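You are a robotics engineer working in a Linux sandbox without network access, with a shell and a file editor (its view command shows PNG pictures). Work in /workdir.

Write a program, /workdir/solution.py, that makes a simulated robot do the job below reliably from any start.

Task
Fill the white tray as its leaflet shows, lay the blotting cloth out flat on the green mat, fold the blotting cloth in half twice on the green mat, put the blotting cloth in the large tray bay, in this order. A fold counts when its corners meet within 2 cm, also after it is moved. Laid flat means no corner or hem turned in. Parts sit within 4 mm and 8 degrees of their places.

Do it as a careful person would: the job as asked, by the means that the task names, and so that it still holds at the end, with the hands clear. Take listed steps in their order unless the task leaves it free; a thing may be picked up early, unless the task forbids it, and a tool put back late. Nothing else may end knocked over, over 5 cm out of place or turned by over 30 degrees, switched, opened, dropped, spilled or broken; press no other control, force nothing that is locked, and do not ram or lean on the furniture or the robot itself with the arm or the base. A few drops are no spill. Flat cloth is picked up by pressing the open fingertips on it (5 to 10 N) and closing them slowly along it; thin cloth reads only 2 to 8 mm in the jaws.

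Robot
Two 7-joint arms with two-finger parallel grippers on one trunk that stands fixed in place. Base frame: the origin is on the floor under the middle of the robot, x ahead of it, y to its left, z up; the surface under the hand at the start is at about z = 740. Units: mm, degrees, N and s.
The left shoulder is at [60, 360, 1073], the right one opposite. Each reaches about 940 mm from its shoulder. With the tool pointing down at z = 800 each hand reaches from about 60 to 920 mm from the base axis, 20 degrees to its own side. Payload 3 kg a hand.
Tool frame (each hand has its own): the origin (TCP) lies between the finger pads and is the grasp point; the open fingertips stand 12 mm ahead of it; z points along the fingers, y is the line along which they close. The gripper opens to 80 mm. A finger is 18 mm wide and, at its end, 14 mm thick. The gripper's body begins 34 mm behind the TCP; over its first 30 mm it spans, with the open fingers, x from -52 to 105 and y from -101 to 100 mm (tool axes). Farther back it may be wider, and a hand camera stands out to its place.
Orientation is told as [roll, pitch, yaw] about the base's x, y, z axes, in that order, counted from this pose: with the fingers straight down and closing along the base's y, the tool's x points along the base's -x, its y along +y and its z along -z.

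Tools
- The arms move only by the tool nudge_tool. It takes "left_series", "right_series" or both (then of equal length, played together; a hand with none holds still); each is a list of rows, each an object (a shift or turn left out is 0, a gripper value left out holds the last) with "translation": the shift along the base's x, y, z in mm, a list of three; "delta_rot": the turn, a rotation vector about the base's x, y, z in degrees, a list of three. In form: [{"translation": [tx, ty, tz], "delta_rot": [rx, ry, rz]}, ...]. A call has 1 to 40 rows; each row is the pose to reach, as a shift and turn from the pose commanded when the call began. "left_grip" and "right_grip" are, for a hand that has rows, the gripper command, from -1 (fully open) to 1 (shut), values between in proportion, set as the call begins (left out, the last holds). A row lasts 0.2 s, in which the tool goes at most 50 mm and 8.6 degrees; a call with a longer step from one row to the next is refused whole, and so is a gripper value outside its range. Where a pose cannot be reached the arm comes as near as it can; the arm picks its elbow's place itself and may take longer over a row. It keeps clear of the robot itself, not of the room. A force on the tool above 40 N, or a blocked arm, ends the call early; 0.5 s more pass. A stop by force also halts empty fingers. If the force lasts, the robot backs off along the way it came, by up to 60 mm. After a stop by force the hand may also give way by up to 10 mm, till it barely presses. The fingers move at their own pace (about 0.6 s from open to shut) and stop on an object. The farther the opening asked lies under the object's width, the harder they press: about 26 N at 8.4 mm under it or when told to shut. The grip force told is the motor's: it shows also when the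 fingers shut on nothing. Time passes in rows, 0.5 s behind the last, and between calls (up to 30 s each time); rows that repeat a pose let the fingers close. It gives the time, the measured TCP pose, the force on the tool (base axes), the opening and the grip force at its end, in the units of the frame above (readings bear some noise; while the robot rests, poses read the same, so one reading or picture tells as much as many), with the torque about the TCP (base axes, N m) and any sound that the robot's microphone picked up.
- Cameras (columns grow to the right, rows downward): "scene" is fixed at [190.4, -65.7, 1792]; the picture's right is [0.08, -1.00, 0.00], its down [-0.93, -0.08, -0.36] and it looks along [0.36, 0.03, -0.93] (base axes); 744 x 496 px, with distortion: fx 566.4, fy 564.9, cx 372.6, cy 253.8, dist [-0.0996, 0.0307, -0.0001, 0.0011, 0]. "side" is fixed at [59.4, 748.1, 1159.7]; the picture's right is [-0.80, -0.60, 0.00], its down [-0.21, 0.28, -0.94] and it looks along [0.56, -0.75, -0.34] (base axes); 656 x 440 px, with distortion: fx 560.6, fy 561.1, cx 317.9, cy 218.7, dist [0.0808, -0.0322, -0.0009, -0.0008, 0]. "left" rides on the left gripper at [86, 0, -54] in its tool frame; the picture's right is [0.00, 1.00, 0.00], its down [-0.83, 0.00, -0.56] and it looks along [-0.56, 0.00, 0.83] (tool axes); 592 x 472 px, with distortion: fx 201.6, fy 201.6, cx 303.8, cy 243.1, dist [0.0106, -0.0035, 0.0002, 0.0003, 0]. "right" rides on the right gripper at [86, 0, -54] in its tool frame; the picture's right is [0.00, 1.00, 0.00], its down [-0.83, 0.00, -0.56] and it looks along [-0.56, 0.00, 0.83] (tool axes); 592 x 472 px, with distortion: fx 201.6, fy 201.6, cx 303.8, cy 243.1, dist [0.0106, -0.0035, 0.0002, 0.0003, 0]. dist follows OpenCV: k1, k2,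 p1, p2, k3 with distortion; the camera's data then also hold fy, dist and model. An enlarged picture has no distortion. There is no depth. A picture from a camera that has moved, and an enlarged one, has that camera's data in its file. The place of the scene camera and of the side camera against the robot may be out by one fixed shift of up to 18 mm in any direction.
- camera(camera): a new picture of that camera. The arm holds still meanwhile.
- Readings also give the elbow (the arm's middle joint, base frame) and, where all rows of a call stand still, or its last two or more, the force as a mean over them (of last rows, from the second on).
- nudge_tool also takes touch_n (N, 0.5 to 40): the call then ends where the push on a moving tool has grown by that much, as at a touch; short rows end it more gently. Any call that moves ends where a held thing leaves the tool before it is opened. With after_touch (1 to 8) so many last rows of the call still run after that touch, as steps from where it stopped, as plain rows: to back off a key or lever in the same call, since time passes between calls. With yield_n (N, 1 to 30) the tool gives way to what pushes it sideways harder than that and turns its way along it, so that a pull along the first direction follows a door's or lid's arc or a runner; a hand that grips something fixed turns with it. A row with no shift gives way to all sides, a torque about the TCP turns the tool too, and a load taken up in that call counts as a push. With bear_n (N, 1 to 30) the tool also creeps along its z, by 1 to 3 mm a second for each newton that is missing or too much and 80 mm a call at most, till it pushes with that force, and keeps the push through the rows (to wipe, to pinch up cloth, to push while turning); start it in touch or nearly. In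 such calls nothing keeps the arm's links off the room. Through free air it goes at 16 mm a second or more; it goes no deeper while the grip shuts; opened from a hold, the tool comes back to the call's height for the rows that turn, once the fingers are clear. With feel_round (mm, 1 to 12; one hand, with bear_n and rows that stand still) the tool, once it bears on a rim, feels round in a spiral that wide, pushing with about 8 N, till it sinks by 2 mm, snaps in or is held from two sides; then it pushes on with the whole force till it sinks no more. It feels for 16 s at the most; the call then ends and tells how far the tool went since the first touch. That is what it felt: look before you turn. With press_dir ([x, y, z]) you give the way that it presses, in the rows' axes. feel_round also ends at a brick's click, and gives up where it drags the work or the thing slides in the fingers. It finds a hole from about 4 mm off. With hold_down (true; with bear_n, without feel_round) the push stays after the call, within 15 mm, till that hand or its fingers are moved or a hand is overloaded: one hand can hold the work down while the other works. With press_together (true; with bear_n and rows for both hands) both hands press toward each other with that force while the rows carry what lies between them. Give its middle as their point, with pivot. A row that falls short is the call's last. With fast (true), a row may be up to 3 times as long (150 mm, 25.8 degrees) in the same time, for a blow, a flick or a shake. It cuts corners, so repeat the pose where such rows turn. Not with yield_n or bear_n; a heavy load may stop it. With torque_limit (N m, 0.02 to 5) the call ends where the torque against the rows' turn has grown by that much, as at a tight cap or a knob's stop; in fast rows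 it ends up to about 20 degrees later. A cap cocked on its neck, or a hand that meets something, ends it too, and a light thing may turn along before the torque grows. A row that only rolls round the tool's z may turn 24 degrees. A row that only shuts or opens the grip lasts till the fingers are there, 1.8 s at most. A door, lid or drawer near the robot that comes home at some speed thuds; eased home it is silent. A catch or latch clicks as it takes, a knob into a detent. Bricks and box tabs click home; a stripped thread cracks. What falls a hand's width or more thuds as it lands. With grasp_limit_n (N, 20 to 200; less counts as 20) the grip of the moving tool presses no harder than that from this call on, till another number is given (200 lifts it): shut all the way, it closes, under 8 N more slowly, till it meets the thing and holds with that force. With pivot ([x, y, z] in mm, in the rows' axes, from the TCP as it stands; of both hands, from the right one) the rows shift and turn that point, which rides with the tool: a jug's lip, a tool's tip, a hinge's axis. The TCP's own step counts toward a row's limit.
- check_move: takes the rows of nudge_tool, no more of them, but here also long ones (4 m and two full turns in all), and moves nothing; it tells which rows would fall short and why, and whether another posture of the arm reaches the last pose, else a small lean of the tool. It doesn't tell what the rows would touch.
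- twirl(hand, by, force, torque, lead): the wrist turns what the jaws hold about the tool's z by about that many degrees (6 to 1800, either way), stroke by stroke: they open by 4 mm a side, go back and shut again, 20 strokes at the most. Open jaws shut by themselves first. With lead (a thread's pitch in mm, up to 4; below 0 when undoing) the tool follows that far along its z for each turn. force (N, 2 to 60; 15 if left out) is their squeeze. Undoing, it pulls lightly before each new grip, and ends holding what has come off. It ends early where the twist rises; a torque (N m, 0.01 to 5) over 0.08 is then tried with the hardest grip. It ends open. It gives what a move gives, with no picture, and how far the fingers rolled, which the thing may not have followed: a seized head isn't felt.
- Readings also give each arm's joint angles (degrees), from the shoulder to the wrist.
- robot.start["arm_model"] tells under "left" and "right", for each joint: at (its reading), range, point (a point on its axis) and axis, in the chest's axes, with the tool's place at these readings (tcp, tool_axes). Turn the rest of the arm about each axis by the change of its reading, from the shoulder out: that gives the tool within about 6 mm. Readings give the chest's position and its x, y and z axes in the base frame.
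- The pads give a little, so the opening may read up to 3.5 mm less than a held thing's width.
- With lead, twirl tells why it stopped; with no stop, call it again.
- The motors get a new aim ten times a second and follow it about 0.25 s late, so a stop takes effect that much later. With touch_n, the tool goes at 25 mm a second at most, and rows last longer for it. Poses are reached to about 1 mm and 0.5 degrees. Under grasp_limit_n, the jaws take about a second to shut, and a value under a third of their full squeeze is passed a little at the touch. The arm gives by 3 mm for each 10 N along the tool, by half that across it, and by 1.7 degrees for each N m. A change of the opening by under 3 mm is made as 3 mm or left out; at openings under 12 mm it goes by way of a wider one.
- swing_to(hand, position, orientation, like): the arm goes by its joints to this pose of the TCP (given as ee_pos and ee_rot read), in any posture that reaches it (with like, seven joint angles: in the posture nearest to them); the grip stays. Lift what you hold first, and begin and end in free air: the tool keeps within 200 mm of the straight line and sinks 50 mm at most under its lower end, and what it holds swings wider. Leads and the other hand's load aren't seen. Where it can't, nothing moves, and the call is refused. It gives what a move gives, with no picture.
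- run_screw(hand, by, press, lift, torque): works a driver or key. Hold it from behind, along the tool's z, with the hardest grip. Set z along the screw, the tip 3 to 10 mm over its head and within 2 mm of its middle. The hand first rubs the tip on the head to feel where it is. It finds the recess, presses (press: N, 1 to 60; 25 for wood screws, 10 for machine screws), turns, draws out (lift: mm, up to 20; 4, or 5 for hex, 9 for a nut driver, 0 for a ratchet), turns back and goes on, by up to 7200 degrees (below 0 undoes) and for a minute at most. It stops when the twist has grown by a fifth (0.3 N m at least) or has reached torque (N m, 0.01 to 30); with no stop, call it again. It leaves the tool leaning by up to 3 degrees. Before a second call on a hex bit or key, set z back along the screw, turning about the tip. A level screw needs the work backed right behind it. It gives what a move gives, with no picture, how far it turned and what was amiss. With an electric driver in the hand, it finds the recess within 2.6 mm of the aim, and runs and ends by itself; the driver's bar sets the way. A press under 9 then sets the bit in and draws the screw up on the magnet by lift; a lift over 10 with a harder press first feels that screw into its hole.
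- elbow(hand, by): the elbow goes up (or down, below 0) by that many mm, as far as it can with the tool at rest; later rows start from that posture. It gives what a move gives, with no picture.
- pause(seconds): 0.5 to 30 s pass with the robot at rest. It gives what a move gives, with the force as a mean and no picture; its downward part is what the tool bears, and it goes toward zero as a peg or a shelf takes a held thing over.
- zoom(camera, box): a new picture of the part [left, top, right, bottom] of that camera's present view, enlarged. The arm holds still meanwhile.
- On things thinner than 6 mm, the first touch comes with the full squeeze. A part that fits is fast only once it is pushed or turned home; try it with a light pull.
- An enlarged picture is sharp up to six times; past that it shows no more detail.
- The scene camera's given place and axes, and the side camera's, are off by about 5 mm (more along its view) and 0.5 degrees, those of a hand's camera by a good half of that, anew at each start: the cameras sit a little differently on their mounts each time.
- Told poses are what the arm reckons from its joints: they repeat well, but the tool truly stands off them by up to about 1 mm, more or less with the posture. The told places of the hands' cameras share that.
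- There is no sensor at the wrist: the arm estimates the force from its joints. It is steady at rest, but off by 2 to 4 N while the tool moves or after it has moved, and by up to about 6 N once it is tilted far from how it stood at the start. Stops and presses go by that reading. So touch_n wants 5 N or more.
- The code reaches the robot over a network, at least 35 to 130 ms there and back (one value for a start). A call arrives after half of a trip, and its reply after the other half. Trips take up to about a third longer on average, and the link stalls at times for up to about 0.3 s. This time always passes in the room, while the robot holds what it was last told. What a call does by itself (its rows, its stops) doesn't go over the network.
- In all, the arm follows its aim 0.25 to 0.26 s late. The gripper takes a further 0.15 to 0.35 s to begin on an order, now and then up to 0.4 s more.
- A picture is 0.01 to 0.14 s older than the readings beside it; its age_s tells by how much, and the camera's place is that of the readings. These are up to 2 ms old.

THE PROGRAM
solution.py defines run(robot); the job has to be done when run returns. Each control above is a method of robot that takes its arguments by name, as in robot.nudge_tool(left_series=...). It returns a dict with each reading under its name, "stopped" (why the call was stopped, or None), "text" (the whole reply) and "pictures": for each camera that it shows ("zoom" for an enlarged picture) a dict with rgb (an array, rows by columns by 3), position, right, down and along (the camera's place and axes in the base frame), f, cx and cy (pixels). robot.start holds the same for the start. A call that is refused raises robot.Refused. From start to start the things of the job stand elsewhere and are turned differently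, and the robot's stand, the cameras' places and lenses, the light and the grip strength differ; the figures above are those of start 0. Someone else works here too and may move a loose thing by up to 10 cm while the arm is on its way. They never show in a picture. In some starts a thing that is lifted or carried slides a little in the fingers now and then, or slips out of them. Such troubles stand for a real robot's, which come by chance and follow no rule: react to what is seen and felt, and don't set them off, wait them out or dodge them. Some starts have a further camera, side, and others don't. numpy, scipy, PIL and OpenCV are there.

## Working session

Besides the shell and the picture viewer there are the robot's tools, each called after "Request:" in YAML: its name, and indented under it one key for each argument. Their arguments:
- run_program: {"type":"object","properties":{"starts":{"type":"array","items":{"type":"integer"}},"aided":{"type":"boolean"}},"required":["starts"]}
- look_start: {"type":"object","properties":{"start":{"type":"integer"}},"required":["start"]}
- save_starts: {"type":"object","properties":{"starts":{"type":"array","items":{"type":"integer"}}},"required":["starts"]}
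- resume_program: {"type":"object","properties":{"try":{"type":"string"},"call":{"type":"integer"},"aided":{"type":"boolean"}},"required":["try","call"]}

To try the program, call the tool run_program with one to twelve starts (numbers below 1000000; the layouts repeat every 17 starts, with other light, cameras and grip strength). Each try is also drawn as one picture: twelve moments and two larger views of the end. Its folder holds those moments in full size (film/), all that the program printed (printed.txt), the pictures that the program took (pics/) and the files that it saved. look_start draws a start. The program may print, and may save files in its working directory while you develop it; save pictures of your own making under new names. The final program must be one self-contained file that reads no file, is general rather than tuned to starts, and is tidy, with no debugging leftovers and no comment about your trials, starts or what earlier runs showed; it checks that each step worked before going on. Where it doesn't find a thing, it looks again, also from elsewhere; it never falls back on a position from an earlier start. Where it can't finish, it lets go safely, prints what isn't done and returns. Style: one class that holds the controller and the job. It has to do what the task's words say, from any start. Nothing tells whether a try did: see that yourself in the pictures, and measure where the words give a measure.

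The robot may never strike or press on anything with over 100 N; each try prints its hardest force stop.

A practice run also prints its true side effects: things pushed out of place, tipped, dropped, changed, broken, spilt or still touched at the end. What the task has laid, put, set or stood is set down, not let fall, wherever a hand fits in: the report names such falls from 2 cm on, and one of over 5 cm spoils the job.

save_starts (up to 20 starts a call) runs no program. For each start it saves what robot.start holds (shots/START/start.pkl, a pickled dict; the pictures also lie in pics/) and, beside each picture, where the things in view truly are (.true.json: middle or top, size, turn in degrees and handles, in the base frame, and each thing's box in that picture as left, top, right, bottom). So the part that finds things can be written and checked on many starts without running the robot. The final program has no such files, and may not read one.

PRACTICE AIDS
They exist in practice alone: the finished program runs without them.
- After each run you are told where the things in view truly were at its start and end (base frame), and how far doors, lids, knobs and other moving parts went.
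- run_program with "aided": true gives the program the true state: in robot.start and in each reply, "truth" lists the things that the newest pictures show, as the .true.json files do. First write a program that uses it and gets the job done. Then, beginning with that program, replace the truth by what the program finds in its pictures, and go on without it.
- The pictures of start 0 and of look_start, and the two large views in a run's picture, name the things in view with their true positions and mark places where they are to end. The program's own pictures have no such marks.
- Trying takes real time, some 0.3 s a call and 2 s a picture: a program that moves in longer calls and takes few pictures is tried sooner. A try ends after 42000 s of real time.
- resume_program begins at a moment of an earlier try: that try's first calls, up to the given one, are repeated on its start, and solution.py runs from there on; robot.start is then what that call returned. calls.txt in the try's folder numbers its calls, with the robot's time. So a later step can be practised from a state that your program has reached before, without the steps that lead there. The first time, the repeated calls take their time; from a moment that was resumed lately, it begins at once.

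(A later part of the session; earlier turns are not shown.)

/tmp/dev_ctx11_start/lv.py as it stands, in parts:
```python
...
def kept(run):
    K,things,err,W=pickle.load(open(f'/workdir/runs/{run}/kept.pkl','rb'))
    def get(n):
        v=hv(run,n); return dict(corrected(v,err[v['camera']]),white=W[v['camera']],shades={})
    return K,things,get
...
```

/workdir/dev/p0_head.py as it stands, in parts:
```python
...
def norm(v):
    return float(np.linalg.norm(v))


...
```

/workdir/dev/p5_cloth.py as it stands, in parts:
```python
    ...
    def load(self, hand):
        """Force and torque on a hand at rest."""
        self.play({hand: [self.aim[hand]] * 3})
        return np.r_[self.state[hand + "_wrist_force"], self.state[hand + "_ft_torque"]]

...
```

```bash
cd /workdir; cat dev/t_log.py dev/t_rep.py dev/t_all.py dev/t_key.py dev/t_v8.py; cat dev/t_emb.py | head -20; diff dev_bak_ctx13/p5_cloth.py dev/p5_cloth.py; ls runs | tail -30
```

```text
    NM={'tray':'build-up tray','plate':'welled mixing plate','cup':'rinsing cup','brush':'build-up brush','rest':'wooden brush rest','cloth':'blotting cloth'}
    def tr(self):
        return {t['name']:t for t in self.robot.camera(camera='scene').get('truth',[])}
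    def wrap_log(self,name,f):
        g=getattr(self,name)
        def w(*a,**k):
            r=g(*a,**k); m=f(r,*a,**k)
            if m: print(m)
            return r
        setattr(self,name,w)
    def log_parts(self):
        np.set_printoptions(suppress=True,precision=1)
        def err(t):
            T=self.tr().get(self.NM[t]); p=self.things[t]
            return None if T is None else (local(p,T['centre'])-[0,0,{'plate':7.5,'cup':25}.get(t,0)]).round(1).tolist()
        self.wrap_log('measure_brush',lambda r:(e:=err('brush')) and norm(e)>1.3 and f"mb {e}")
        self.wrap_log('rake',lambda r,t,*a:f"rake {t} {r}")
        self.wrap_log('plan',lambda r,t,p:f"plan {t} none" if r is None else t=='brush' and f"plan {r[0][0]} s{-(r[2][0]-[0,0,8])@r[2][1][:,0]:.0f} lean{yaw_and_lean(r[1][1])[1].round().tolist()}")
        def off(r,t,*a):
            p=chain(inverse(self.things['tray']),self.things[t])[0]-PLACES[t]
            return (1.5<norm(p[:2])<30) and f"off {t} {p.round(1).tolist()} err {err(t)}"
        self.wrap_log('misplaced',off)
    def end_parts(self):
        T=self.tr(); tr=T['build-up tray']; tr=placed(*tr['centre'][:2],tr['yaw'])
        print('END',[(local(tr,T[self.NM[k]]['centre'])-PLACES[k]-[0,0,{'plate':7.5,'cup':25}.get(k,0)]).round().astype(int).tolist() for k in PLACES if self.NM[k] in T],self.state['time_s'])
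    def rep(self,tag):
        """truth of the cloth after see_cloth"""
        import pickle
        t=self.tr().get('blotting cloth'); C=np.array(t['own_corners'],float); D=np.linalg.norm(C[:,None]-C,axis=2); K=np.array(self.corners(self.cloth))
        self.kept=getattr(self,'kept',[])+[(tag,self.cloth,t)]; pickle.dump((self.kept,self.things,self.errors,self.white),open('kept.pkl','wb')); pickle.dump({k:getattr(self,k) for k in ('things','errors','white','overview','tray_home','filled')},open('job.pkl','wb'))
        I=lambda a:str(np.round(a).astype(int).tolist()).replace(' ','')
        seen=I([norm(K[i]-K[i-1]) for i in range(4)])
        if tag=='flat': print(tag,t['lies_open'],seen,round(area(self.cloth)/270**2,3),'z',t['top_z'])
        elif tag=='strip': print(tag,I(C[0]-C[3]) if D[0,3]<D[0,1] else I(C[0]-C[1]),I(C[1]-C[2]) if D[0,3]<D[0,1] else I(C[3]-C[2]),seen)
        else: print(tag,round(D.max()),I(C-[*C.mean(0)[:2],BENCH]),seen,t['top_z'])
    def rep(self,tag):
        import pickle
        t=self.tr().get('blotting cloth'); K=np.array(self.corners(self.cloth))
        I=lambda a:str(np.round(a).astype(int).tolist()).replace(' ','')
        self.kept=getattr(self,'kept',[])+[(tag,self.cloth,t)]; pickle.dump((self.kept,self.things,self.errors,self.white),open('kept.pkl','wb')); pickle.dump({k:getattr(self,k) for k in ('things','errors','white','overview','tray_home','filled')},open('job.pkl','wb'))
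        seen=I([norm(K[i]-K[(i+1)%4]) for i in range(4)])
        if t is None: return print('S',tag,seen)
        C=np.array(t['own_corners'],float); D=np.linalg.norm(C[:,None]-C,axis=2)
        if self.stage==0:
            print('S',tag,t['lies_open'],round(area(self.cloth)/270**2,3),I([corner_angle(self.cloth,c) for c in K]),'z',t['top_z'])
            self.order=[int(np.argmin(np.linalg.norm(C-K[i],axis=1))) for i in (2,1,0,3)]
        elif self.stage==1:
            C=C[self.order]; print('S',tag,I(C[1]-C[0]),I(C[2]-C[3]),seen)
        else:
            C=C[self.order]; print('S',tag,'GAP',round(D.max()),I(C[1:]-C[0]),seen,t['top_z'])
    def stage_log(self):
        s=self._cs(); self.rep(s); return s
    def play(self,paths,opening=None,**o):
        r=self._play(paths,opening,**o)
        if not r and 'touch_n' not in o:
            import inspect
            print('STOP',[f.function for f in inspect.stack()[1:4] if f.function not in('move','shift','w','run','<module>')][:2],str(self.state['stopped'])[68:80] or self.state['stopped'],end=' ')
        return r
    def stage_log(self):
        s=self._cs(); self.rep(s); return s
    def run(self):
        import traceback
        self.log_parts()
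        self.wrap_log('make_room',lambda r:r and f"slid {(self.things['tray'][0]-self.tray_home[0])[:2].round()}")
        self._cs=self.cloth_stage; self.cloth_stage=self.stage_log
        try: self._run()
        except Exception as e: print(traceback.format_exc()[-500:])
        self.end_parts()
    def number(self):
        K={3: [513, 176, 1011, 484, -234, 1058], 8: [438, 296, 1016, 531, -174, 1058], 5: [598, 326, 1000, 521, -88, 998], 9: [516, 347, 1014, 587, -160, 1014], 2: [485, 308, 1066, 596, -225, 1064], 11: [582, 326, 1066, 572, -94, 1002], 13: [507, 349, 1013, 409, -35, 1060], 6: [446, 331, 1031, 652, -147, 976], 14: [591, 292, 1057, 556, -261, 1026], 7: [598, 268, 989, 533, -236, 981], 0: [544, 381, 1056, 526, -119, 1064], 10: [493, 222, 986, 516, -204, 1074], 15: [609, 269, 1075, 552, -308, 1020], 12: [391, 348, 1076, 635, -123, 1075], 16: [416, 336, 1062, 508, -79, 1014], 4: [457, 289, 993, 621, -202, 996], 1: [452, 253, 976, 623, -151, 1068]}
        me=np.r_[self.robot.start['left_ee_pos'],self.robot.start['right_ee_pos']]
        return min(K,key=lambda k:norm(me-K[k]))
    def sub(self,tag,origin=None,hand='right'):
        r=self.robot.camera(camera=hand); t={t['name']:t for t in r.get('truth',[])}.get('blotting cloth') or self.tr().get('blotting cloth')
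        if t is None: return
        C=np.array(t['own_corners'],float)[self.order]
        p,r=self.pose(hand); L=(C-carry((p,r),[0,0,TIP]))@r*[1,1,-1] if origin is None else local(origin,C)
        I=lambda a:str(np.round(a).astype(int).tolist()).replace(' ','')
        with open('sub.txt','a') as f: print(tag,round(np.linalg.norm(C[:,None]-C,axis=2).max()),I(L),round(lowest((p,r),0)[0]-BENCH,1),self.width(hand),self.state['right_wrist_force'],file=f)
        self.C=C
    def lay_packet(self, hand, angle, place):
        inward, lean = toward(angle), toward(angle)[:2] * CORNER_PITCH
        place=place+inward*8
        end = place - inward * (PACKET_HALF - CORNER_DEPTH); O=(end,turn(UP*(angle+180)))
        way = [end + inward * (PACKET_HANG + 4 - s) + UP * z for s, z in self.laying_way(PACKET_HANG, 30, 6)]
        self.sub('up')
        self.carry_cloth([{hand: self.tips(hand, point, angle, 0, lean)} for point in [way[0] + UP * 15] + way])
        self.sub('dn',O)
        self.grip([hand], 64, 4)
        self.shift([hand], UP * 45, 15)
        self.grip([hand], 0)
        self.sub('rel',O)
        back=self.BACK
        pin = end - inward * 10 + UP * 1.5
        self.move({hand: self.pinning(hand, pin - inward * back + UP * 48, inward)}, 20)
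        self.move({hand: [self.pinning(hand, pin - inward * s + UP * z, inward) for s, z in ((back, 22), (back/4, 10))]}, 5)
        self.sub('z10',O)
        self.press({hand: self.pinning(hand, pin, inward)}, 0)
        self.sub('pin',O)
        for opening in range(16, 65, 16):
            self.move({hand: self.pinning(hand, pin, inward, opening)}, 4, opening=opening)
        self.sub('sw',O)
        self.shift([hand], UP * 50, 12)
        self.sub('end',O)
    def run(self):
        import traceback
        i=[0,1,2,3,5,7,9,10,12,13,14,15].index(self.number()); self.BACK=12
        try:
            self.calibrate(); self.survey('tray','leaflet','rest',*PLACES); self.see_cloth()
            for self.stage,step in enumerate((self.spread_cloth,self.fold_across,self.fold_over,self.put_away)):
                self.attempt(step); self.see_cloth(carry(self.things["tray"], [*BAY, 0]) if self.stage == 3 else self.cloth_place()); self.rep(self.cloth_stage())
                if self.cloth_stage()!=self.stage+1: return
            plain=self.corners
            def corners(o):
                K=plain(o); j=int(np.argmin([norm(k-self.C.mean(0)) for k in K]))
                return [K[(j-1+n)%4] for n in range(4)]
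            self.check_cloth=lambda v:None
            for self.BACK in (4,12):
                self.cloth=self.cloth+UP*TRAY_FLOOR; self.corners=corners; self.put_away(); self.corners=plain
                self.see_cloth(carry(self.things["tray"], [*BAY, 0])); self.rep('again')
        except Exception as e:
            print(traceback.format_exc()[-400:] if not isinstance(e,Unfinished) else e)
    def restore(self):
        import pickle,base64,zlib
        S=pickle.loads(zlib.decompress(base64.b64decode(b'eJy1mHlYU8caxkEIIoiACwJVEasWRBGsVuFCZhCUxVTF4oKyBQiETTAkKG4IJWxGgxqUReuGYq9eimxalXMCVKRy2QoVoaggi1XQUBQXQHPPSU5otZIc+zx3/iB8583M92a+mfllsk81bZKRkqR5Ckz2CEx4amxm0NbASAH+v0oYnS3g6W3lhEVEm3v7hbMY5mGcUHYQncWiRwt4471ZDL/wrZFsFsePLTgi4FEk7xTwxm71l77liGCVEldgr+wrSBSsE5isUl6lwhUw1XkUf3Z0BAPvMiZgmSA5Saqq8JRtBKtXr3YRY03yZ5USW+CbbK+/YtczpXeiOBht59jtoR4pXHTLalBslAgFmMwcy9TAszDHj+RYpZIgYE5Otnea+Uo8IBaLQO/qxQF+NFOUBd64DHcFI/uAIR6DL3+X6trrO8ZX9+ciRd68hsh3wVTnA27olf5cqrgPdyECeJ4EAU+VjX+ojyTkStLpPy0oP+OrEwdX+rzVXlAIhJJ5nanY5lh7kd1MLI3bvPkXvn5yAFUiGhEDma4kt/XJbI4NZdADQhlsOU4nN5q7aov2w9pd5pEVL+nwV+sYDhmnpwxo9a9FIsBdUh2dppwH0P1T61S+77IlYlSm97K+Pa1e3mU7NSIzvMmus2Rry46KxomPSj5wqspiRMqz2eSvOfBVXRKcsb9ipaWpDRyexCdl857gKe+Jvy8ave948aBYhK79t8tPv3OikAxpDPYfkep7Ot36AluNkAmlehf1z0yjpqaYrzWPikLui9+rOyUilM5myPG5vKEqaAsjGaa0thkOlIVBsoW/mHpE/Z64HhxWq87cVPRspPBEDGQ6ycKr+HEi5LhMKI/n97kkwWtWt2aGxHFIu+yM98+xsxOBIgcz2M+pGnFDxKhMJ+mS4sviRDLl+Hxx00NtXlgK9LhwLdQw2xce2OjBUfJR7NMwj9nH9eOjGtkql8ZhVad3/7pAgxJInSiNwS5Cv5DOedDsZ448mXTTcqzqIuo4Qfu8ruEA6vP3qs7hqTFYrHCW9CikRPoxtn5sCahJTVv4bx0T8F26gZDyUmfO/dvKQv5hrtvbDjNhulJT+/zGG6B2Ftdq3tRStEbtcVqS21kUT8JTDWUEfGz9ywYtvDxXL6rGQFiwXNUHHtUQLi/oGLxb0wf4grhug+OHUQ3XYZ3COb+gQU9u/Pv8k2rpoBRWUCBT3qjNyeEvdfKeo8PPv7mzQ6sVjbm/Xdgh6EavCPNTnW5XoCuu067z+5vQ6+EtGasHaySjcniU7cwgbBNgk8HcM3rtygdMPOjoJhiAtboJ7rDpbISt+SV3ae3iR+9nxO1xdfWkw7IBk9anJ+nQg1/G8W+gS/tFjd6v1/XqjKoVPvDqDG7IlG4fmOvYvnNPgLQfhzcOP7C9meFh8jYvur96vfqEOBg0ryDS6rUrabgULaScalARgUf+K1uufVs7svy7pTFaSOgkt4VaQFBoKMNf4Int4xBGNPZqwqTw1CL96KF0FoZKpu77sGRO+Tsq7dUlY76OhoIE7F3MfGYR8UjJ4a+P8OoEHD0ufcTgfJT7H58wEiawKT1opMEK7I2DCP21aJlxpHDJeXaToim9jU2pjtcN95fYDqT8pDa3vpkJhN+5aHsNLUJqHkhi1G2lVK9ML57A3F2AzD92P9S6agLVd2hJb8TuAqrD76R5jaXTX/2HNkXXKQ5GBBSbCayhkMyBiNs8/YRWexdL86KjtDNUI3rk2CZiINNHq7ny+5VXwGvc6abSxeoNfvth6+L6jmpsW6jmD4eTcTorPHvS3jci8HBK+bB3YDbIMEORh00WyHNpjH5G6Ddc02ebtPgjA/mnni3xnE1N0222Y/T4U9+8D0J5vMZtXomc5/62Pg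mO+a9y+Oc3raBBSR0pm/aptUP/4m8Ambt1Vd5hJ3fEU+z7ZEsMclcagwZvqZ6w7/H8P8I2UVdkf/uCYrcJKeYVX7naGoOgn8Br3Gf/7dQOcVEiPBJ5KOb0WHK8xn36uDL3o87JID5zpZEP5lNWUCIGMn20wr9736ccXuMuD1FN2+vSkuFag/+goq/ZpF1eiDKmpiiJgGOGTcbqK38eTESMynSSB5NcXuM+17QEr6QVJMPP2pqN6wSBUOvIoXBFvMZ9Pm5sPjht9nVUuzEqprFeBHhqFwoKj4VQDaQx+oTQHVI6r3/VaYpYvFPXDNWeQ+VlOXxflxWC9P9TXmPJLap3xXzXZWcizOn6UivKdzrc8NDNbdhxrtB6aF2CS8Wv6NdHv28Kel0OHrzop2RerQUKeY0PWm9vwg1zFKM6KfklNpbdYPaEOxeqPN4CT73M/PaKQpA8rWLu5leV6IZnFnrNm0uBYl7jo5q7BY19kdQLvHUdN/84/jHYaXGUpb1rjPBsRaleW1cxyNg2bltJQiF6I3dh9YmdlX/jdfAi7MAZvXztOyfn9k/zgdiLY7umtwTd3VFekvIFW8ntmh1hqzH1rifEoM/nxnhBDPYaTWKiq5ncrji4l5ynQzx7logO8eTWOr5kwY0PgbIcnA/+Kw4GX7ylzst3JE2Zlv90OBs+fAYmvDXKyC6rG9nFRAxkOsnj+09wM3/AoS0h7Jd469n2V+hKHk3aIvzw0bj/H4dzaAHL13bHQa2SXWP6MA5/kZs0TsEJErwD+3jYJPEpDZLNFX+5yWlZwyAS5lOpeflYKtKcluqCxdR2FalevWC5/bbDmdTza/v2xh9LpV7akDP5wOFMxGSYLIqJjPovj1qFda6Mg2zmNZQXvEhI4riTmd2hbTtnbY4IZawfKjpVWTZSOSJGZTrJE08+kGV+W70msWORFKi5NOuS80Mv+FkYrV3B8pP51WSa1fVhk/P2xx5VwwXh6DL3iU91+O9sxdIYyHTmXjWblue6yLrkE07jnd+V9HntNbYf0qV+4FcOlmVmp3dr1BhsTIKpj9VL9Weug+oLHciaLaYt3eiYXQG+vf7Fnfq9InTHJY9VDhu8kURpDHIIXT+SOefnIFcqP3pKXoeFI/LN6bZDc176IIPk4Sxzyz2/t6jbIxGybkWvabwcRIZ8MrcW+zQGsgS5qN3CuW+9//iz5EQMZDrJpTA6omVeN/M1hAvXJkLTkIwsm17Wp3i9rvlrrVukCLiXptP8v7s1smyJGJXpJL3KA7XM7SPV2crp25Jhs1KBFvukHzwbvKJd7E3KretP5dN3mZWC+k33el4WidD0MMugVlt36i/SGNAI3Th249mFv1ORzXunZcVPsaTmLy0uqhq/mSr+h7gm8luwD756dVpDRxiXso1mkPw5bMtS4jItvhC6TzWy0NSvRt3ru05u2SlAwwbHjRue9VDhDVs2ruF4Jc0zFCHQy3/4c07hAFjXevKEtSoFtqJ63WI2AoxpZ2mn6NVo5R+91lfcKhVfsmUDa+RteffL54/AdMNj55PaWwDbRS1rSl4vmNJiccortwZYrs67e8b4EmgsP75y9g/n/s7tttEIKqsmfmteFuQDcQ5zVaW3301pnlL+PlLUex12abbl+kBskKszinwg1nlyP9Nb2rtZUe9U7Kqe/5uPBNy3a3wk3wHilL1JAlw2SsegrVbFvVi47PlvLLNZzp9CqDMusaVlkU9R8+332uLVmkd2CRGjpwmd5O75KMYzM7DmyvkrxiWPrL7566Pq/2Jt8f8P4y2n4qOeesXCVzmVDRZro4U79+gqPGLmjpFM0owlPvzX2Kbr/MyryuwXBvpA+exp4JmACFvpeAxczaX6/R/OFnemnaOabXdud5+VQJ2oOlD8Q8Y5xPo1aYxLM+of2li1nzYYC1esUVpRn+khJHMeEmZzWzWVjF6JgKiXEvigMWekckQMZDrJiirAOOFX67rB7gtqKVCvP6cjN94KUg12FCgiI+G385pNit5rEdB2P7nZPuY8SlvqkrGgbMiWiMGIPs2ycbeBJdW70PLnkDYVJOTqiyxE2RL5wK88jBNm75+xWFWikQjXHF/fON9uvbDrJz5Zs8YLLUqn1RaAyulnlkQ8EqEB6hEqXz2LQh5LY9BqLtV7MmrOvdFcQ+XkMw+uKoOI2/yKxN2m25EHn4Bxwu2E7B9VbRoSoe9Ube2SjZtJoZFw21Bk1VN5C4MMkuwU0VcyshSIGMh0kktBDsYJr0uvuur25idAu46p3KbgkE/xui71VAknWQS2sMun2+XfHPFExECmk/QqF+OE24u3G/U3hCfBiT2FecU3XeC6x2sKFGGccGuXzIHuR6uB58Se6tmzROislnMNDxx9qX7SGNgQOmOHExBmOC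Dd53RDFhsZUDP0D4PON77UoX+KcWl+i7wTVUNdyqbCH/ntW2/16wrzlm54O+c3U2F5fNbQHVM6KDI/mj63owI998g4htJ/V+HFWzau/hG49MSGAZAsqDz28HtVGDcvyNBuOBbdfYDPLb54B53dl+QSuLABjZmR7PBl6hUSGCcGvjivO8JIpCJcQvPKSIjSgiplTZRNWsOgx8d0h9at88CpPN9p0W95KAz1yr9/4yPX74NjRkMpUU0c2x42nhC/PUdbe+E/gnvUOhPX6DRFvQOx+/qi21skN+lygQfEYdS2wEPaO1FRb/wH+qpqOsS/DGRfltzD6WlmZH9Al43SYH08KlcUC3/eGLtLnOvxKYS6sT50vPilCHBz0pgC8Z+Hfrw0BjKd5O75KMYlgPZn/43ZtI3CDx/tHcE4w/x/NRQtsw==')))
        self.overview=self.robot.camera(camera='scene')['pictures']['scene']
        self.__dict__.update(min(S,key=lambda d:norm(np.subtract(d['key'],self.overview['position']))))
273c273
<         course = unit(right - left + np.cross(along, UP) * 5)
---
>         course = unit(right - left + np.cross(along, UP))
285,294c285,296
<         """The heading at which to lay the packet in the bay, where it first touches, and where the hand ends."""
<         tray, options = self.things["tray"], []
<         bay, parts = carry(tray, [*BAY, TRAY_FLOOR]), self.obstacles("tray")
<         for angle in heading(tray[1][:, 0]) + np.array([45, 135, 225, 315]):
<             touch, end = bay + toward(angle) * 100, bay - toward(angle) * (95 - CORNER_DEPTH)
<             pose = self.tips(hand, end + UP * 6, angle)
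<             options.append((abs(wrap(angle - yaw)) + 10 * max(0, abs(self.roll(hand, end, angle)) - 130)
<                             + 30 * norm(yaw_and_lean(pose[1])[1])
<                             + 50 * max(0, 8 - clearance(pose, 64, parts)), angle, touch, end))
<         return min(options, key=lambda option: option[0])[1:]
---
>         """The heading at which to lay the packet in the bay, and the bay's middle."""
>         tray, parts = self.things["tray"], self.obstacles("tray")
>         bay = carry(tray, [*BAY, TRAY_FLOOR])
> 
>         def cost(angle):
>             end = bay - toward(angle) * (PACKET_HALF - CORNER_DEPTH)
>             pose, pin = self.tips(hand, end + UP * 6, angle), self.pinning(hand, end, toward(angle))
>             return (abs(wrap(angle - yaw)) + 10 * max(0, abs(self.roll(hand, end, angle)) - 130)
>                     + 30 * norm(yaw_and_lean(pose[1])[1])
>                     + 50 * max(0, 8 - min(clearance(pose, 64, parts), clearance(pin, 64, parts))))
> 
>         return min(heading(tray[1][:, 0]) + np.array([45, 135, 225, 315]), key=cost), bay
314,319c316,321
<     def lay_packet(self, hand, angle, touch, end):
<         """Lay the hanging packet down from the point where it first touches, and smooth the held corner."""
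<         lean = toward(angle)[:2] * CORNER_PITCH
<         way = [touch + UP * (PACKET_HANG + z) for z in (65, 45, 28, 20)]
<         way += [touch + (end - touch) * k + UP * (6 + (PACKET_HANG + 14) * (1 - k) ** 1.25) for k in np.arange(1, 21) / 20]
<         self.carry_cloth([{hand: self.tips(hand, point, angle, 0, lean)} for point in way])
---
>     def lay_packet(self, hand, angle, place):
>         """Lay the hanging packet down with its middle at a place; then pin the held corner and smooth inward."""
>         inward, lean = toward(angle), toward(angle)[:2] * CORNER_PITCH
>         end = place - inward * (PACKET_HALF - CORNER_DEPTH)
>         way = [end + inward * (PACKET_HANG + 4 - s) + UP * z for s, z in self.laying_way(PACKET_HANG, 30, 6)]
>         self.carry_cloth([{hand: self.tips(hand, point, angle, 0, lean)} for point in [way[0] + UP * 15] + way])
323,325c325,328
<         pin = end + toward(angle) * 30 + UP
<         self.move({hand: self.pinning(hand, pin + UP * 50, -toward(angle))}, 20)
<         self.spread_jaws(hand, pin, -toward(angle), 64)
---
>         pin = end - inward * 10 + UP * 1.5
>         self.move({hand: self.pinning(hand, pin - inward * 12 + UP * 48, inward)}, 20)
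>         self.move({hand: [self.pinning(hand, pin - inward * s + UP * z, inward) for s, z in ((12, 22), (3, 10))]}, 5)
>         self.spread_jaws(hand, pin, inward, 64)
332,334c335,339
<             angle, touch, end = self.way_into_bay(hand, yaw)
<             over = self.tips(hand, at_height(touch, BENCH + PACKET_HANG + 79), angle, 0, toward(angle)[:2] * CORNER_PITCH)
<             self.carry_cloth([{hand: pose} for pose in self.between(hand, self.aim[hand], over, ease(np.arange(1, 21) / 20))])
---
>             angle, bay = self.way_into_bay(hand, yaw)
>             point = at_height(bay + toward(angle) * (PACKET_HALF + 58), BENCH + PACKET_HANG + 79)
>             over = self.tips(hand, point, angle, 0, toward(angle)[:2] * CORNER_PITCH)
>             way = self.between(hand, self.aim[hand], over, ease(np.arange(1, 21) / 20))
>             self.carry_cloth([{hand: pose} for pose in way])
337c342
<         self.lay_packet(hand, angle, touch, end)
---
>         self.lay_packet(hand, *self.way_into_bay(hand, angle))
074_start15
074_start2
074_start3
074_start5
074_start7
074_start9
075_start0
075_start1
075_start10
075_start12
075_start13
075_start14
075_start15
075_start2
075_start3
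075_start5
075_start7
075_start9
076_start0
076_start1
076_start10
076_start12
076_start13
076_start14
076_start15
076_start2
076_start3
076_start5
076_start7
076_start9
```

```bash
cd /workdir; python3 - <<'E'
import json,glob,numpy as np
for s in range(17):
    f=glob.glob(f'shots/{s}/**/*scene*.true.json',recursive=True)
    if not f: print(s,'none'); continue
    T=json.load(open(f[0])); T=T if isinstance(T,list) else T.get('things',T)
    T={t['name']:t for t in T}
    tr=T['build-up tray']; m=[v for k,v in T.items() if 'mat' in k][0]
    a=np.radians(tr['yaw']); bay=np.array(tr['centre'][:2])+54*np.array([-np.sin(a),np.cos(a)])
    print(s,np.round(m['centre'][:2]),np.round(tr['centre'][:2]),round(tr['yaw']),'bay',bay.round(), 'rel',(bay-m['centre'][:2]).round())
print(list(T)); print(T['blotting cloth'])
E
for s in 0 1 2 3 5 7 9 10 12 13 14 15; do echo "-- $s"; head -7 runs/075_start$s/sub.txt | cut -c1-75; done
```

```text
-- 0
up 26 [[11,-1,2],[23,-3,12],[23,-1,15],[23,9,23]] 249.0 4.2 [1.1, -2.5, 0.3
dn 26 [[11,2,12],[21,3,25],[20,2,27],[18,-9,35]] 10.3 4.2 [1.0, -0.1, 1.7]
rel 21 [[22,1,1],[32,5,12],[24,3,14],[23,-2,22]] 55.1 0.0 [-0.6, 0.6, 0.1]
z10 16 [[26,-4,1],[32,5,3],[23,2,5],[20,-3,10]] 14.5 0.0 [0.2, -0.8, 3.1]
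pin 14 [[27,-6,0],[32,2,1],[24,1,1],[19,-3,2]] 6.1 0.0 [-0.6, -1.0, 6.0]
sw 15 [[28,-5,0],[34,2,1],[25,0,1],[20,-3,2]] 8.5 64.2 [-0.2, -1.5, 4.5]
end 16 [[29,-4,1],[36,3,2],[26,1,4],[22,-3,6]] 57.2 64.2 [-1.5, -1.2, -0.9]
-- 1
up 29 [[14,0,-2],[23,-6,7],[20,-5,8],[23,-10,23]] 249.4 4.2 [-0.5, 0.3, -0.
dn 29 [[15,0,9],[21,7,20],[18,5,20],[18,10,36]] 10.7 4.2 [-1.3, 0.8, -0.4]
rel 25 [[18,14,1],[27,7,10],[23,6,11],[23,5,24]] 55.4 0.0 [-1.0, -0.3, 0.2]
z10 14 [[18,15,1],[27,6,6],[23,4,7],[18,6,10]] 14.9 0.0 [-1.0, 1.0, 1.2]
pin 26 [[6,26,0],[26,9,0],[23,6,1],[16,7,2]] 6.0 0.0 [-1.2, -0.1, 3.9]
sw 34 [[-25,24,1],[-3,8,4],[-11,3,5],[-35,0,12]] 7.4 63.8 [-0.5, 0.1, 0.5]
end 26 [[-22,22,1],[-2,7,2],[-8,2,3],[-17,-2,9]] 57.6 63.8 [-1.6, 0.9, 0.3]
-- 2
up 44 [[7,-1,-15],[20,1,6],[28,-9,15],[30,-8,22]] 248.5 4.2 [0.6, -2.0, 2.0
dn 36 [[11,7,1],[19,0,19],[24,11,29],[26,9,33]] 10.4 4.2 [0.8, 0.0, 1.2]
rel 37 [[14,18,1],[22,-1,11],[33,-8,19],[31,2,18]] 55.1 0.0 [-0.5, -1.0, -0
z10 38 [[12,23,1],[17,-5,1],[24,-13,1],[22,0,4]] 14.3 0.0 [-1.5, -2.4, 1.9]
pin 38 [[14,23,1],[16,-6,0],[24,-13,0],[21,-3,1]] 6.0 0.0 [-1.2, -1.4, 6.0]
sw 36 [[-32,19,2],[-32,-10,1],[-37,-17,2],[-37,-7,3]] 6.7 63.8 [-0.4, -3.3,
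end 33 [[-18,12,1],[-20,-17,1],[-18,-21,1],[-16,-12,2]] 56.4 63.8 [1.3, -2.
-- 3
up 18 [[15,1,-2],[24,0,6],[21,-3,9],[23,-1,14]] 249.0 4.2 [-0.5, 0.8, -1.6]
dn 18 [[14,-2,9],[23,-1,20],[19,3,21],[19,1,26]] 10.5 4.2 [-0.8, 0.0, 0.8]
rel 15 [[20,-15,1],[27,-13,9],[24,-16,16],[22,-12,16]] 55.1 0.0 [1.5, 0.4, 
z10 11 [[21,-17,1],[27,-15,5],[24,-18,11],[22,-15,12]] 14.8 0.0 [-1.5, -0.4
pin 7 [[22,-19,0],[27,-15,1],[24,-21,1],[21,-17,2]] 5.6 0.0 [-1.1, -3.6, 6.
sw 7 [[23,-19,0],[29,-15,1],[25,-21,1],[22,-17,2]] 7.7 64.2 [-1.3, -1.0, 4.
end 10 [[24,-18,1],[30,-15,1],[26,-21,3],[22,-18,5]] 57.2 64.0 [-0.4, 0.2, 
-- 5
up 14 [[16,0,13],[27,0,14],[24,1,12],[24,6,24]] 249.1 4.3 [0.9, -1.5, -0.6]
dn 14 [[15,0,25],[26,2,27],[23,0,25],[20,-6,36]] 10.3 4.3 [1.2, 0.7, 1.2]
rel 22 [[14,11,12],[32,10,18],[25,8,19],[25,2,29]] 54.8 0.0 [-0.1, -0.2, -2
z10 17 [[10,16,6],[26,20,2],[20,14,2],[15,8,5]] 14.9 0.0 [0.7, -0.6, 0.3]
pin 18 [[7,19,1],[26,21,0],[19,14,1],[14,8,2]] 5.3 0.0 [1.4, -0.7, 3.1]
sw 18 [[-60,24,1],[-43,29,1],[-47,21,2],[-51,12,2]] 7.3 64.0 [0.3, -1.3, -0
end 28 [[-37,12,5],[-10,12,4],[-16,5,3],[-18,4,9]] 56.8 64.0 [1.3, 0.2, -1.
-- 7
up 24 [[14,2,-2],[19,-10,16],[19,-7,17],[19,-1,21]] 249.3 5.8 [-0.5, -1.9, 
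dn 25 [[15,-2,9],[16,10,29],[16,7,29],[15,3,33]] 10.7 5.8 [1.4, -0.4, 0.7]
rel 23 [[24,-3,4],[24,4,26],[21,-5,23],[19,-2,23]] 55.8 0.0 [1.1, 0.3, -1.2
z10 20 [[26,-9,0],[19,6,10],[23,-5,10],[18,-3,10]] 15.0 0.0 [0.2, -0.9, 0.2
pin 21 [[26,-10,0],[18,9,2],[23,-5,2],[17,-3,2]] 6.7 0.0 [0.8, -2.0, 4.9]
sw 21 [[24,-11,0],[15,7,2],[21,-6,2],[16,-3,2]] 8.7 64.1 [-1.4, -2.8, 5.0]
end 21 [[24,-12,1],[17,7,9],[21,-7,9],[16,-4,9]] 57.4 64.1 [1.1, 0.0, -1.1]
-- 9
up 25 [[26,8,1],[28,2,15],[27,-4,9],[21,5,25]] 249.2 3.8 [1.4, 0.0, 0.0]
dn 25 [[25,-7,13],[26,-3,29],[25,3,23],[16,-7,36]] 10.1 3.8 [0.0, 1.3, 0.3]
rel 31 [[27,7,4],[30,-4,22],[26,0,21],[20,-5,32]] 54.9 0.0 [-0.2, 0.5, -0.3
z10 19 [[25,2,1],[29,-8,7],[18,3,4],[11,-6,11]] 15.3 0.0 [0.8, 0.5, 0.0]
pin 22 [[25,2,0],[29,-11,1],[15,6,1],[8,-3,2]] 5.7 0.0 [0.7, 0.2, 3.2]
sw 37 [[-25,9,2],[-19,-3,6],[-46,8,4],[-56,-1,4]] 6.9 63.9 [1.4, -1.0, 0.2]
end 25 [[-17,12,1],[-10,-7,3],[-30,8,3],[-33,-5,5]] 56.7 64.0 [2.6, 0.7, -1
-- 10
up 15 [[15,0,-3],[26,4,5],[23,0,10],[20,0,12]] 249.7 3.6 [1.0, -1.2, 0.9]
dn 15 [[15,0,9],[25,-4,19],[21,0,23],[17,0,24]] 11.1 3.6 [0.1, 0.1, 1.2]
rel 15 [[22,-7,1],[29,-6,7],[23,-4,11],[18,-3,15]] 55.5 0.0 [0.4, 0.6, -1.2
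z10 17 [[23,-9,1],[28,-10,3],[22,-7,4],[13,-1,4]] 15.5 0.0 [0.3, -0.6, -0.8
pin 19 [[24,-9,0],[28,-11,1],[22,-8,1],[12,1,2]] 5.8 0.0 [1.0, 0.2, 3.2]
sw 47 [[16,-9,0],[20,-12,1],[13,-8,2],[-26,0,4]] 7.6 64.1 [0.2, -0.8, 1.4]
end 42 [[17,-7,1],[21,-11,6],[14,-9,7],[-19,3,4]] 57.7 64.1 [0.1, 0.1, -0.8
-- 12
up 29 [[17,-2,-5],[28,2,11],[19,4,10],[22,6,22]] 249.7 4.3 [0.8, 2.0, 0.6]
dn 29 [[18,3,7],[25,-2,26],[17,-3,22],[17,-5,35]] 10.3 4.3 [0.4, 1.5, -0.2]
rel 31 [[16,2,1],[31,-2,19],[23,-1,20],[22,-3,31]] 56.0 0.0 [0.4, 2.3, -0.4
z10 11 [[14,4,0],[22,-3,0],[14,-2,4],[12,-3,5]] 14.7 0.0 [-1.0, -0.1, 1.4]
pin 12 [[11,3,0],[19,-5,0],[12,-4,1],[10,-4,2]] 5.8 0.0 [0.5, -0.7, 1.9]
sw 12 [[-53,3,0],[-44,-4,0],[-53,-3,2],[-55,-4,3]] 7.3 64.1 [1.8, 1.7, -0.5
end 18 [[-33,-3,1],[-23,-18,1],[-22,-13,1],[-25,-12,3]] 56.7 64.1 [0.0, -0.
-- 13
up 27 [[15,0,-1],[24,-4,10],[22,0,14],[23,4,24]] 248.9 5.2 [-0.3, 0.1, 0.8]
dn 27 [[14,0,10],[22,3,23],[19,-1,26],[18,-5,36]] 9.7 5.2 [-1.3, -0.1, 2.1]
rel 25 [[20,-3,1],[30,1,14],[22,-2,16],[20,-6,26]] 54.8 0.0 [-1.4, 1.2, 2.1
z10 14 [[23,-8,1],[28,0,4],[21,-2,5],[16,-6,8]] 14.5 0.0 [-1.8, -0.2, 0.3]
pin 13 [[25,-9,0],[29,-1,1],[21,-2,1],[16,-6,2]] 6.7 0.0 [-2.2, -0.5, 5.7]
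sw 14 [[26,-7,0],[30,0,1],[23,-3,1],[18,-6,2]] 9.0 64.4 [0.7, -0.6, 4.9]
end 14 [[27,-7,1],[32,0,3],[24,-3,4],[20,-7,6]] 57.0 64.2 [0.2, 0.5, -0.7]
-- 14
up 18 [[18,1,2],[22,0,4],[25,2,14],[25,4,19]] 249.4 5.5 [-0.2, 1.4, -0.6]
dn 19 [[17,-1,14],[21,1,18],[21,-1,28],[20,-3,33]] 11.0 5.5 [-1.2, 0.6, 0.4
rel 20 [[17,6,1],[26,11,1],[25,9,9],[24,4,19]] 55.9 0.0 [0.7, 1.0, -0.2]
z10 16 [[16,2,1],[27,14,5],[22,9,6],[18,5,9]] 15.0 0.0 [0.1, -1.5, 0.0]
pin 16 [[14,1,0],[26,11,0],[21,7,1],[16,6,2]] 6.0 0.0 [0.9, -0.3, 2.9]
sw 28 [[-14,3,1],[-3,13,3],[-9,8,4],[-28,2,9]] 7.6 63.8 [0.7, -0.3, 0.3]
end 16 [[-12,3,1],[1,13,1],[-6,9,2],[-9,10,4]] 57.3 63.8 [0.8, 0.1, 0.0]
-- 15
up 17 [[14,1,-2],[23,7,11],[20,-5,7],[21,-1,14]] 249.4 4.1 [1.1, -2.1, 0.6]
dn 18 [[15,-1,9],[22,-6,24],[19,5,20],[18,1,26]] 10.9 4.1 [1.3, 0.2, 2.8]
rel 13 [[23,-5,1],[29,-5,11],[24,-10,13],[21,-5,14]] 55.9 0.0 [3.5, -1.3, -
z10 10 [[25,-8,1],[29,-5,7],[25,-10,8],[20,-5,10]] 15.4 0.0 [-0.1, -2.0, 1.
pin 10 [[26,-11,0],[29,-6,1],[25,-11,1],[19,-6,2]] 6.3 0.0 [1.1, -0.2, 3.6]
sw 10 [[28,-11,0],[31,-7,1],[27,-11,1],[21,-6,2]] 8.2 64.4 [0.8, -1.5, 4.3]
end 9 [[28,-10,1],[31,-6,4],[27,-11,5],[22,-6,6]] 57.3 64.2 [1.4, -0.5, -3.Traceback (most recent call last):
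  File "<stdin>", line 9, in <module>
KeyError: 'centre'
```

```bash
cd /workdir; python3 - <<'E'
import json,glob,numpy as np
for s in range(17):
    f=glob.glob(f'shots/{s}/**/*scene*.true.json',recursive=True)
    if not f: print(s,'none'); continue
    T=json.load(open(f[0])); T=T if isinstance(T,list) else T.get('things',T)
    T={t['name']:t for t in T}
    if s==0: print(list(T)); print(T['blotting cloth'])
    tr=T['build-up tray']; m=[v for k,v in T.items() if 'green' in k or k.endswith('mat')][0]
    c=lambda t:np.array((t.get('centre') or t.get('top') or t.get('middle'))[:2])
    try:
        a=np.radians(tr['yaw']); bay=c(tr)+54*np.array([-np.sin(a),np.cos(a)])
        print(s,c(m).round(),c(tr).round(),round(tr['yaw']),'bay',bay.round(), 'rel',(bay-c(m)).round())
    except Exception as e: print(tr,m); break
E
grep -h GAP runs/075_start*/printed.txt runs/076_start*/printed.txt| grep 'S 3'; ls runs/075_start0 runs/075_start0/film
```

```text
['build-up tray', 'welled mixing plate', 'rinsing cup', 'build-up brush', 'blotting cloth', 'green mat', 'large tray bay', 'premolar section', 'premolar die', 'wooden brush rest', 'incisor section', 'molar die', 'double molar section', 'canine die', 'single molar section']
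{'name': 'blotting cloth', 'centre': [522.0, 296.0, 742.0], 'corners': [[659.0, 332.0, 741.0], [402.0, 395.0, 741.0], [398.0, 206.0, 741.0], [655.0, 198.0, 741.0]], 'top_z': 757.0, 'own_corners': [[376.0, 333.0, 741.0], [398.0, 206.0, 741.0], [655.0, 198.0, 741.0], [606.0, 227.0, 752.0]], 'lies_open': 0.59, 'box': [129, 204, 251, 342]}
0 [ 555. -255.] [523.  42.] 110 bay [472.  24.] rel [-83. 279.]
1 [ 605. -305.] [572. -49.] -157 bay [593. -99.] rel [-12. 206.]
2 [ 605. -305.] [582. -47.] 15 bay [568.   5.] rel [-37. 310.]
3 [ 455. -355.] [ 418. -139.] 174 bay [ 412. -193.] rel [-43. 162.]
4 [ 605. -255.] [592.  47.] -88 bay [646.  49.] rel [ 41. 304.]
5 [ 555. -255.] [523. -11.] 85 bay [469.  -6.] rel [-86. 249.]
6 [ 605. -205.] [590.  57.] -89 bay [644.  58.] rel [ 39. 263.]
7 [ 605. -355.] [ 591. -134.] -156 bay [ 613. -183.] rel [  8. 172.]
8 [ 555. -255.] [520.  41.] -91 bay [574.  40.] rel [ 19. 295.]
9 [ 605. -305.] [577. -73.] -14 bay [590. -21.] rel [-15. 284.]
10 [ 555. -355.] [529. -44.] 89 bay [475. -43.] rel [-80. 312.]
11 [ 605. -255.] [600.  23.] -5 bay [605.  77.] rel [ -0. 332.]
12 [ 555. -205.] [508.  62.] 163 bay [492.  10.] rel [-63. 215.]
13 [ 505. -205.] [472.  48.] 28 bay [447.  96.] rel [-58. 301.]
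14 [ 555. -355.] [515. -18.] -90 bay [569. -18.] rel [ 14. 337.]
15 [ 555. -405.] [ 574. -115.] 2 bay [572. -61.] rel [ 17. 344.]
16 [ 555. -205.] [527.  12.] 91 bay [473.  11.] rel [-82. 216.]
S 3 GAP 4 [[3,-1,0],[2,-2,1],[2,2,3]] [137,136,137,139] 755.0
S 3 GAP 5 [[0,2,1],[-3,4,1],[1,2,2]] [132,135,139,139] 755.0
S 3 GAP 5 [[0,4,1],[-3,3,2],[1,3,4]] [137,139,136,144] 756.0
S 3 GAP 8 [[2,4,1],[3,4,2],[5,5,3]] [139,139,139,140] 754.0
S 3 GAP 6 [[5,3,1],[2,2,1],[4,2,3]] [137,135,138,139] 755.0
S 3 GAP 5 [[2,3,1],[-2,4,1],[2,3,3]] [137,135,137,141] 755.0
S 3 GAP 9 [[1,2,1],[2,3,3],[8,2,3]] [138,136,137,140] 757.0
S 3 GAP 16 [[1,6,1],[0,-10,0],[4,-10,1]] [136,132,147,138] 758.0
S 3 GAP 6 [[0,3,1],[-2,3,2],[4,4,3]] [137,135,135,141] 759.0
S 3 GAP 12 [[1,4,1],[1,5,2],[4,5,10]] [138,135,138,141] 754.0
S 3 GAP 12 [[0,2,0],[1,2,3],[11,-1,3]] [139,137,137,138] 760.0
S 3 GAP 14 [[0,4,0],[8,-8,1],[12,0,3]] [137,132,133,139] 758.0
S 3 GAP 5 [[2,2,1],[1,1,1],[1,4,3]] [137,136,137,141] 754.0
S 3 GAP 6 [[2,3,1],[-1,3,2],[3,4,3]] [135,135,136,140] 755.0
S 3 GAP 7 [[1,4,1],[3,2,2],[6,3,3]] [138,139,138,140] 754.0
S 3 GAP 8 [[2,6,1],[1,4,2],[4,5,4]] [138,135,137,140] 755.0
S 3 GAP 8 [[1,0,1],[-4,2,1],[0,2,8]] [134,138,136,143] 758.0
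S 3 GAP 7 [[-2,5,0],[2,4,1],[5,5,2]] [137,138,137,139] 756.0
S 3 GAP 7 [[2,4,1],[-1,7,1],[1,7,2]] [139,135,137,142] 758.0
S 3 GAP 6 [[0,2,0],[-2,4,1],[4,3,2]] [137,132,136,141] 757.0
S 3 GAP 5 [[3,1,1],[2,0,2],[4,0,3]] [137,135,138,139] 755.0
S 3 GAP 15 [[-1,2,0],[3,0,4],[14,1,3]] [139,141,136,138] 759.0
S 3 GAP 7 [[-2,5,0],[-1,6,3],[3,5,3]] [138,133,138,139] 757.0
runs/075_start0:
calls.txt
film
film.png
job.pkl
kept.pkl
pics
printed.txt
solution.py
sub.txt

runs/075_start0/film:
00_0s.png
01_26s.png
02_59s.png
03_93s.png
04_122s.png
05_155s.png
06_202s.png
07_251s.png
08_302s.png
09_379s.png
10_449s.png
11_510s.png
```

```bash
cd /workdir; cat dev/t_v6.py | head -70; python3 - <<'E'
import pickle,glob,numpy as np
for r in ('057','067','072','073','074','075'):
    out=[]
    for d in sorted(glob.glob(f'runs/{r}_start*')):
        try: kept=pickle.load(open(d+'/kept.pkl','rb'))[0]
        except Exception as e: continue
        flat=[k for k in kept if k[0] in (1,'flat') and k[2]]
        bay=[k for k in kept if k[0] in (4,'bay') and k[2]]
        pk=[k for k in kept if k[0] in (3,'packet') and k[2]]
        if not flat or not bay or not pk: continue
        C=np.array(flat[-1][2]['own_corners']); c=C-C.mean(0)
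        order=[int(np.argmax(c[:,:2]@w)) for w in ([1,-1],[-1,-1],[-1,1],[1,1])]
        B=np.array(bay[0][2]['own_corners'])[order]; P=np.array(pk[0][2]['own_corners'])[order]
        g=lambda B:round(np.linalg.norm(B[:,None]-B,axis=2).max())
        o=bay[0][1].mean(0); u=B.mean(0)-o; u[2]=0; u/=np.linalg.norm(u); R=np.c_[u,[-u[1],u[0],0],[0,0,1]]
        print(r,d.split('start')[1],order[0],'pk',g(P),(P[1:]-P[0])[:,:2].astype(int).tolist(),'bay',g(B),((B[1:]-B[0])@R).round().astype(int).tolist()) if r in('072','073','074') else None
E
```

```text
    def sub(self,tag,hand='right'):
        if tag in('0','lo','un','rel','dn','op'): return
        r=self.robot.camera(camera=hand); t={t['name']:t for t in r.get('truth',[])}.get('blotting cloth') or self.tr().get('blotting cloth')
        if t is None: return
        C=np.array(t['own_corners'],float)[self.order]
        p,r=self.pose(hand); L=(C-carry((p,r),[0,0,TIP]))@r*[1,1,-1]
        with open('sub.txt','a') as f: print(self.V,tag,np.round(L).astype(int).tolist(),round(lowest((p,r),0)[0]-BENCH,1),self.width(hand),self.state['right_wrist_force'],file=f)
        if tag=='up': print(self.V,str(np.round(L[:,::2]).astype(int).tolist()).replace(' ','')[1:-1],end=' ')
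    def take_corner(self, hand):
        global CORNER_PITCH
        CORNER_PITCH,D,ADV={'a':(-12,.8,0),'b':(-3,1,0),'c':(-3,1,16),'d':(-12,.8,16),'e':(5,1,8)}[self.V]
        near_left, corner, far_right, opposite = self.corners(self.cloth)
        inward = unit(opposite - corner); yaw=heading(inward)
        view=self.reach_cloth({hand: self.tips(hand, corner + inward * CORNER_DEPTH, yaw, 80, inward[:2] * CORNER_PITCH)}, 80)[hand]
        a,b=toward(yaw-45),toward(yaw+45)
        corner=corner-a*edge_shift(view,corner+b*16,-a)-b*edge_shift(view,corner+a*16,-b)
        spot=corner+inward*CORNER_DEPTH; grasp=self.tips(hand, spot, yaw, 80, inward[:2] * CORNER_PITCH)
        self.press({hand: grasp}, D); point,rot=grasp[0]-UP*D,grasp[1]; self.sub(80)
        for opening in (64,48,32,16):
            for _ in range(3):
                if self.move({hand:(point+inward*ADV*max(0,1-opening/70),rot)},3,opening=opening): break
            self.sub(opening)
        self.shut_on_cloth([hand]); self.sub('sh'); spot=spot+inward*ADV
        self.carry_cloth([{hand: self.tips(hand, spot + inward * 80 * k * k + UP * (4 + (PACKET_HANG + 75) * k), yaw,
                                           0, inward[:2] * CORNER_PITCH)} for k in ease(np.arange(1, 17) / 16)])
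        self.sub('up')
        return yaw
    def again(self,by):
        c=self.corners(self.cloth); mid=np.mean(c,axis=0)+by; yaw=self.take_corner('right')
        touch,end=mid+toward(yaw)*100,mid-toward(yaw)*(95-CORNER_DEPTH)
        over=self.tips('right',at_height(touch,BENCH+PACKET_HANG+79),yaw,0,toward(yaw)[:2]*CORNER_PITCH)
        self.carry_cloth([{'right':p} for p in self.between('right',self.aim['right'],over,ease(np.arange(1,11)/10))])
        self.lay_packet('right',yaw,touch,end); self.see_cloth(self.cloth_place()); self.rep('again')
    def run(self):
        import traceback
        i=[0,1,2,3,5,7,9,10,12,13,14,15].index(self.number()); self.over=-10; self.mode='A'
        Vs=['abc','bcd','cda','dab','eac','bde','ced','dce','aeb','bad','cbe','dca'][i]
        try:
            self.calibrate(); self.survey('tray','leaflet','rest',*PLACES); self.see_cloth()
            for self.stage,step in enumerate((self.spread_cloth,self.fold_across,self.fold_over,self.put_away)):
                if self.stage==3:
                    self.V=Vs[0]; self.again([25,15,0]); self.V=Vs[1]; self.again([0,0,0]); self.V=Vs[2]
                step(); self.see_cloth(carry(self.things["tray"], [*BAY, 0]) if self.stage == 3 else self.cloth_place()); self.rep(self.cloth_stage())
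                if self.cloth_stage()==0 and self.stage<2: return
        except Exception as e:
            print(traceback.format_exc()[-400:] if not isinstance(e,Unfinished) else e)
072 0 1 pk 7 [[1, 5], [-3, 3], [-1, 6]] bay 10 [[4, 6, 3], [5, -2, 0], [2, -3, 6]]
072 1 1 pk 8 [[-1, 4], [-3, 5], [3, 7]] bay 19 [[5, 16, 7], [-1, -1, 0], [-4, 0, 9]]
072 10 1 pk 10 [[1, 1], [-3, 1], [1, 7]] bay 19 [[4, 6, 6], [-3, -9, 1], [-5, -11, 5]]
072 12 1 pk 8 [[1, 4], [4, 4], [5, 5]] bay 14 [[7, 12, 1], [0, 4, 2], [-2, 5, 6]]
072 13 1 pk 7 [[1, 5], [-3, 5], [-1, 6]] bay 14 [[7, 7, 4], [2, -5, 0], [1, -4, 7]]
072 14 1 pk 10 [[1, 1], [-9, 3], [-6, 3]] bay 22 [[17, -13, 0], [14, -8, 0], [15, -7, 15]]
072 15 1 pk 7 [[-3, 3], [-6, 4], [0, 3]] bay 12 [[7, 3, 0], [1, 1, 2], [-2, 3, 8]]
072 3 1 pk 13 [[1, 0], [-3, -1], [10, -2]] bay 17 [[13, 12, 3], [5, 2, 1], [0, 5, 7]]
072 5 1 pk 8 [[-1, 4], [-4, 6], [-2, 7]] bay 49 [[47, -11, 4], [46, -11, 4], [45, -13, 11]]
072 7 1 pk 11 [[1, 1], [-1, 3], [10, 2]] bay 18 [[8, 14, 8], [-1, -1, 2], [-5, 7, 9]]
072 9 1 pk 8 [[-2, 5], [-3, 4], [-1, 6]] bay 37 [[34, -14, 3], [25, -21, 5], [22, -24, 10]]
073 18 1 pk 6 [[1, 2], [-4, 3], [-2, 5]] bay 11 [[5, 4, 3], [1, -6, 4], [-2, -4, 7]]
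073 19 1 pk 9 [[-1, 7], [0, 5], [2, 8]] bay 29 [[27, -9, 3], [23, -12, 3], [18, -21, 6]]
073 20 1 pk 6 [[-1, 3], [-4, 4], [2, 3]] bay 9 [[5, 2, 5], [1, -6, 5], [-3, -3, 7]]
073 21 1 pk 6 [[-1, 5], [-2, 6], [1, 5]] bay 10 [[4, 0, 0], [-1, 0, 2], [-3, -2, 7]]
073 24 1 pk 13 [[1, 1], [-3, 2], [10, 3]] bay 11 [[6, 8, 0], [2, 4, 1], [-3, 9, 5]]
073 25 1 pk 7 [[1, 3], [-4, 5], [-1, 5]] bay 9 [[3, 3, 4], [-3, -4, 4], [-6, 0, 6]]
073 26 1 pk 11 [[-3, 6], [-9, 6], [-6, 6]] bay 29 [[22, 19, 0], [20, 12, 5], [17, 10, 9]]
073 28 1 pk 9 [[0, 3], [-5, 7], [-2, 7]] bay 11 [[3, 3, 2], [-3, -3, 2], [-7, 0, 5]]
073 29 1 pk 7 [[-1, 2], [-6, 4], [-3, 3]] bay 25 [[16, -12, 1], [14, -20, 0], [12, -22, 5]]
074 1 1 pk 6 [[1, 4], [-3, 5], [-1, 5]] bay 35 [[-7, -16, -1], [-7, -24, -1], [-12, -32, 2]]
074 14 1 pk 7 [[2, 2], [-5, 4], [-2, 4]] bay 39 [[2, -28, -2], [-4, -16, -2], [-6, -38, -2]]
```

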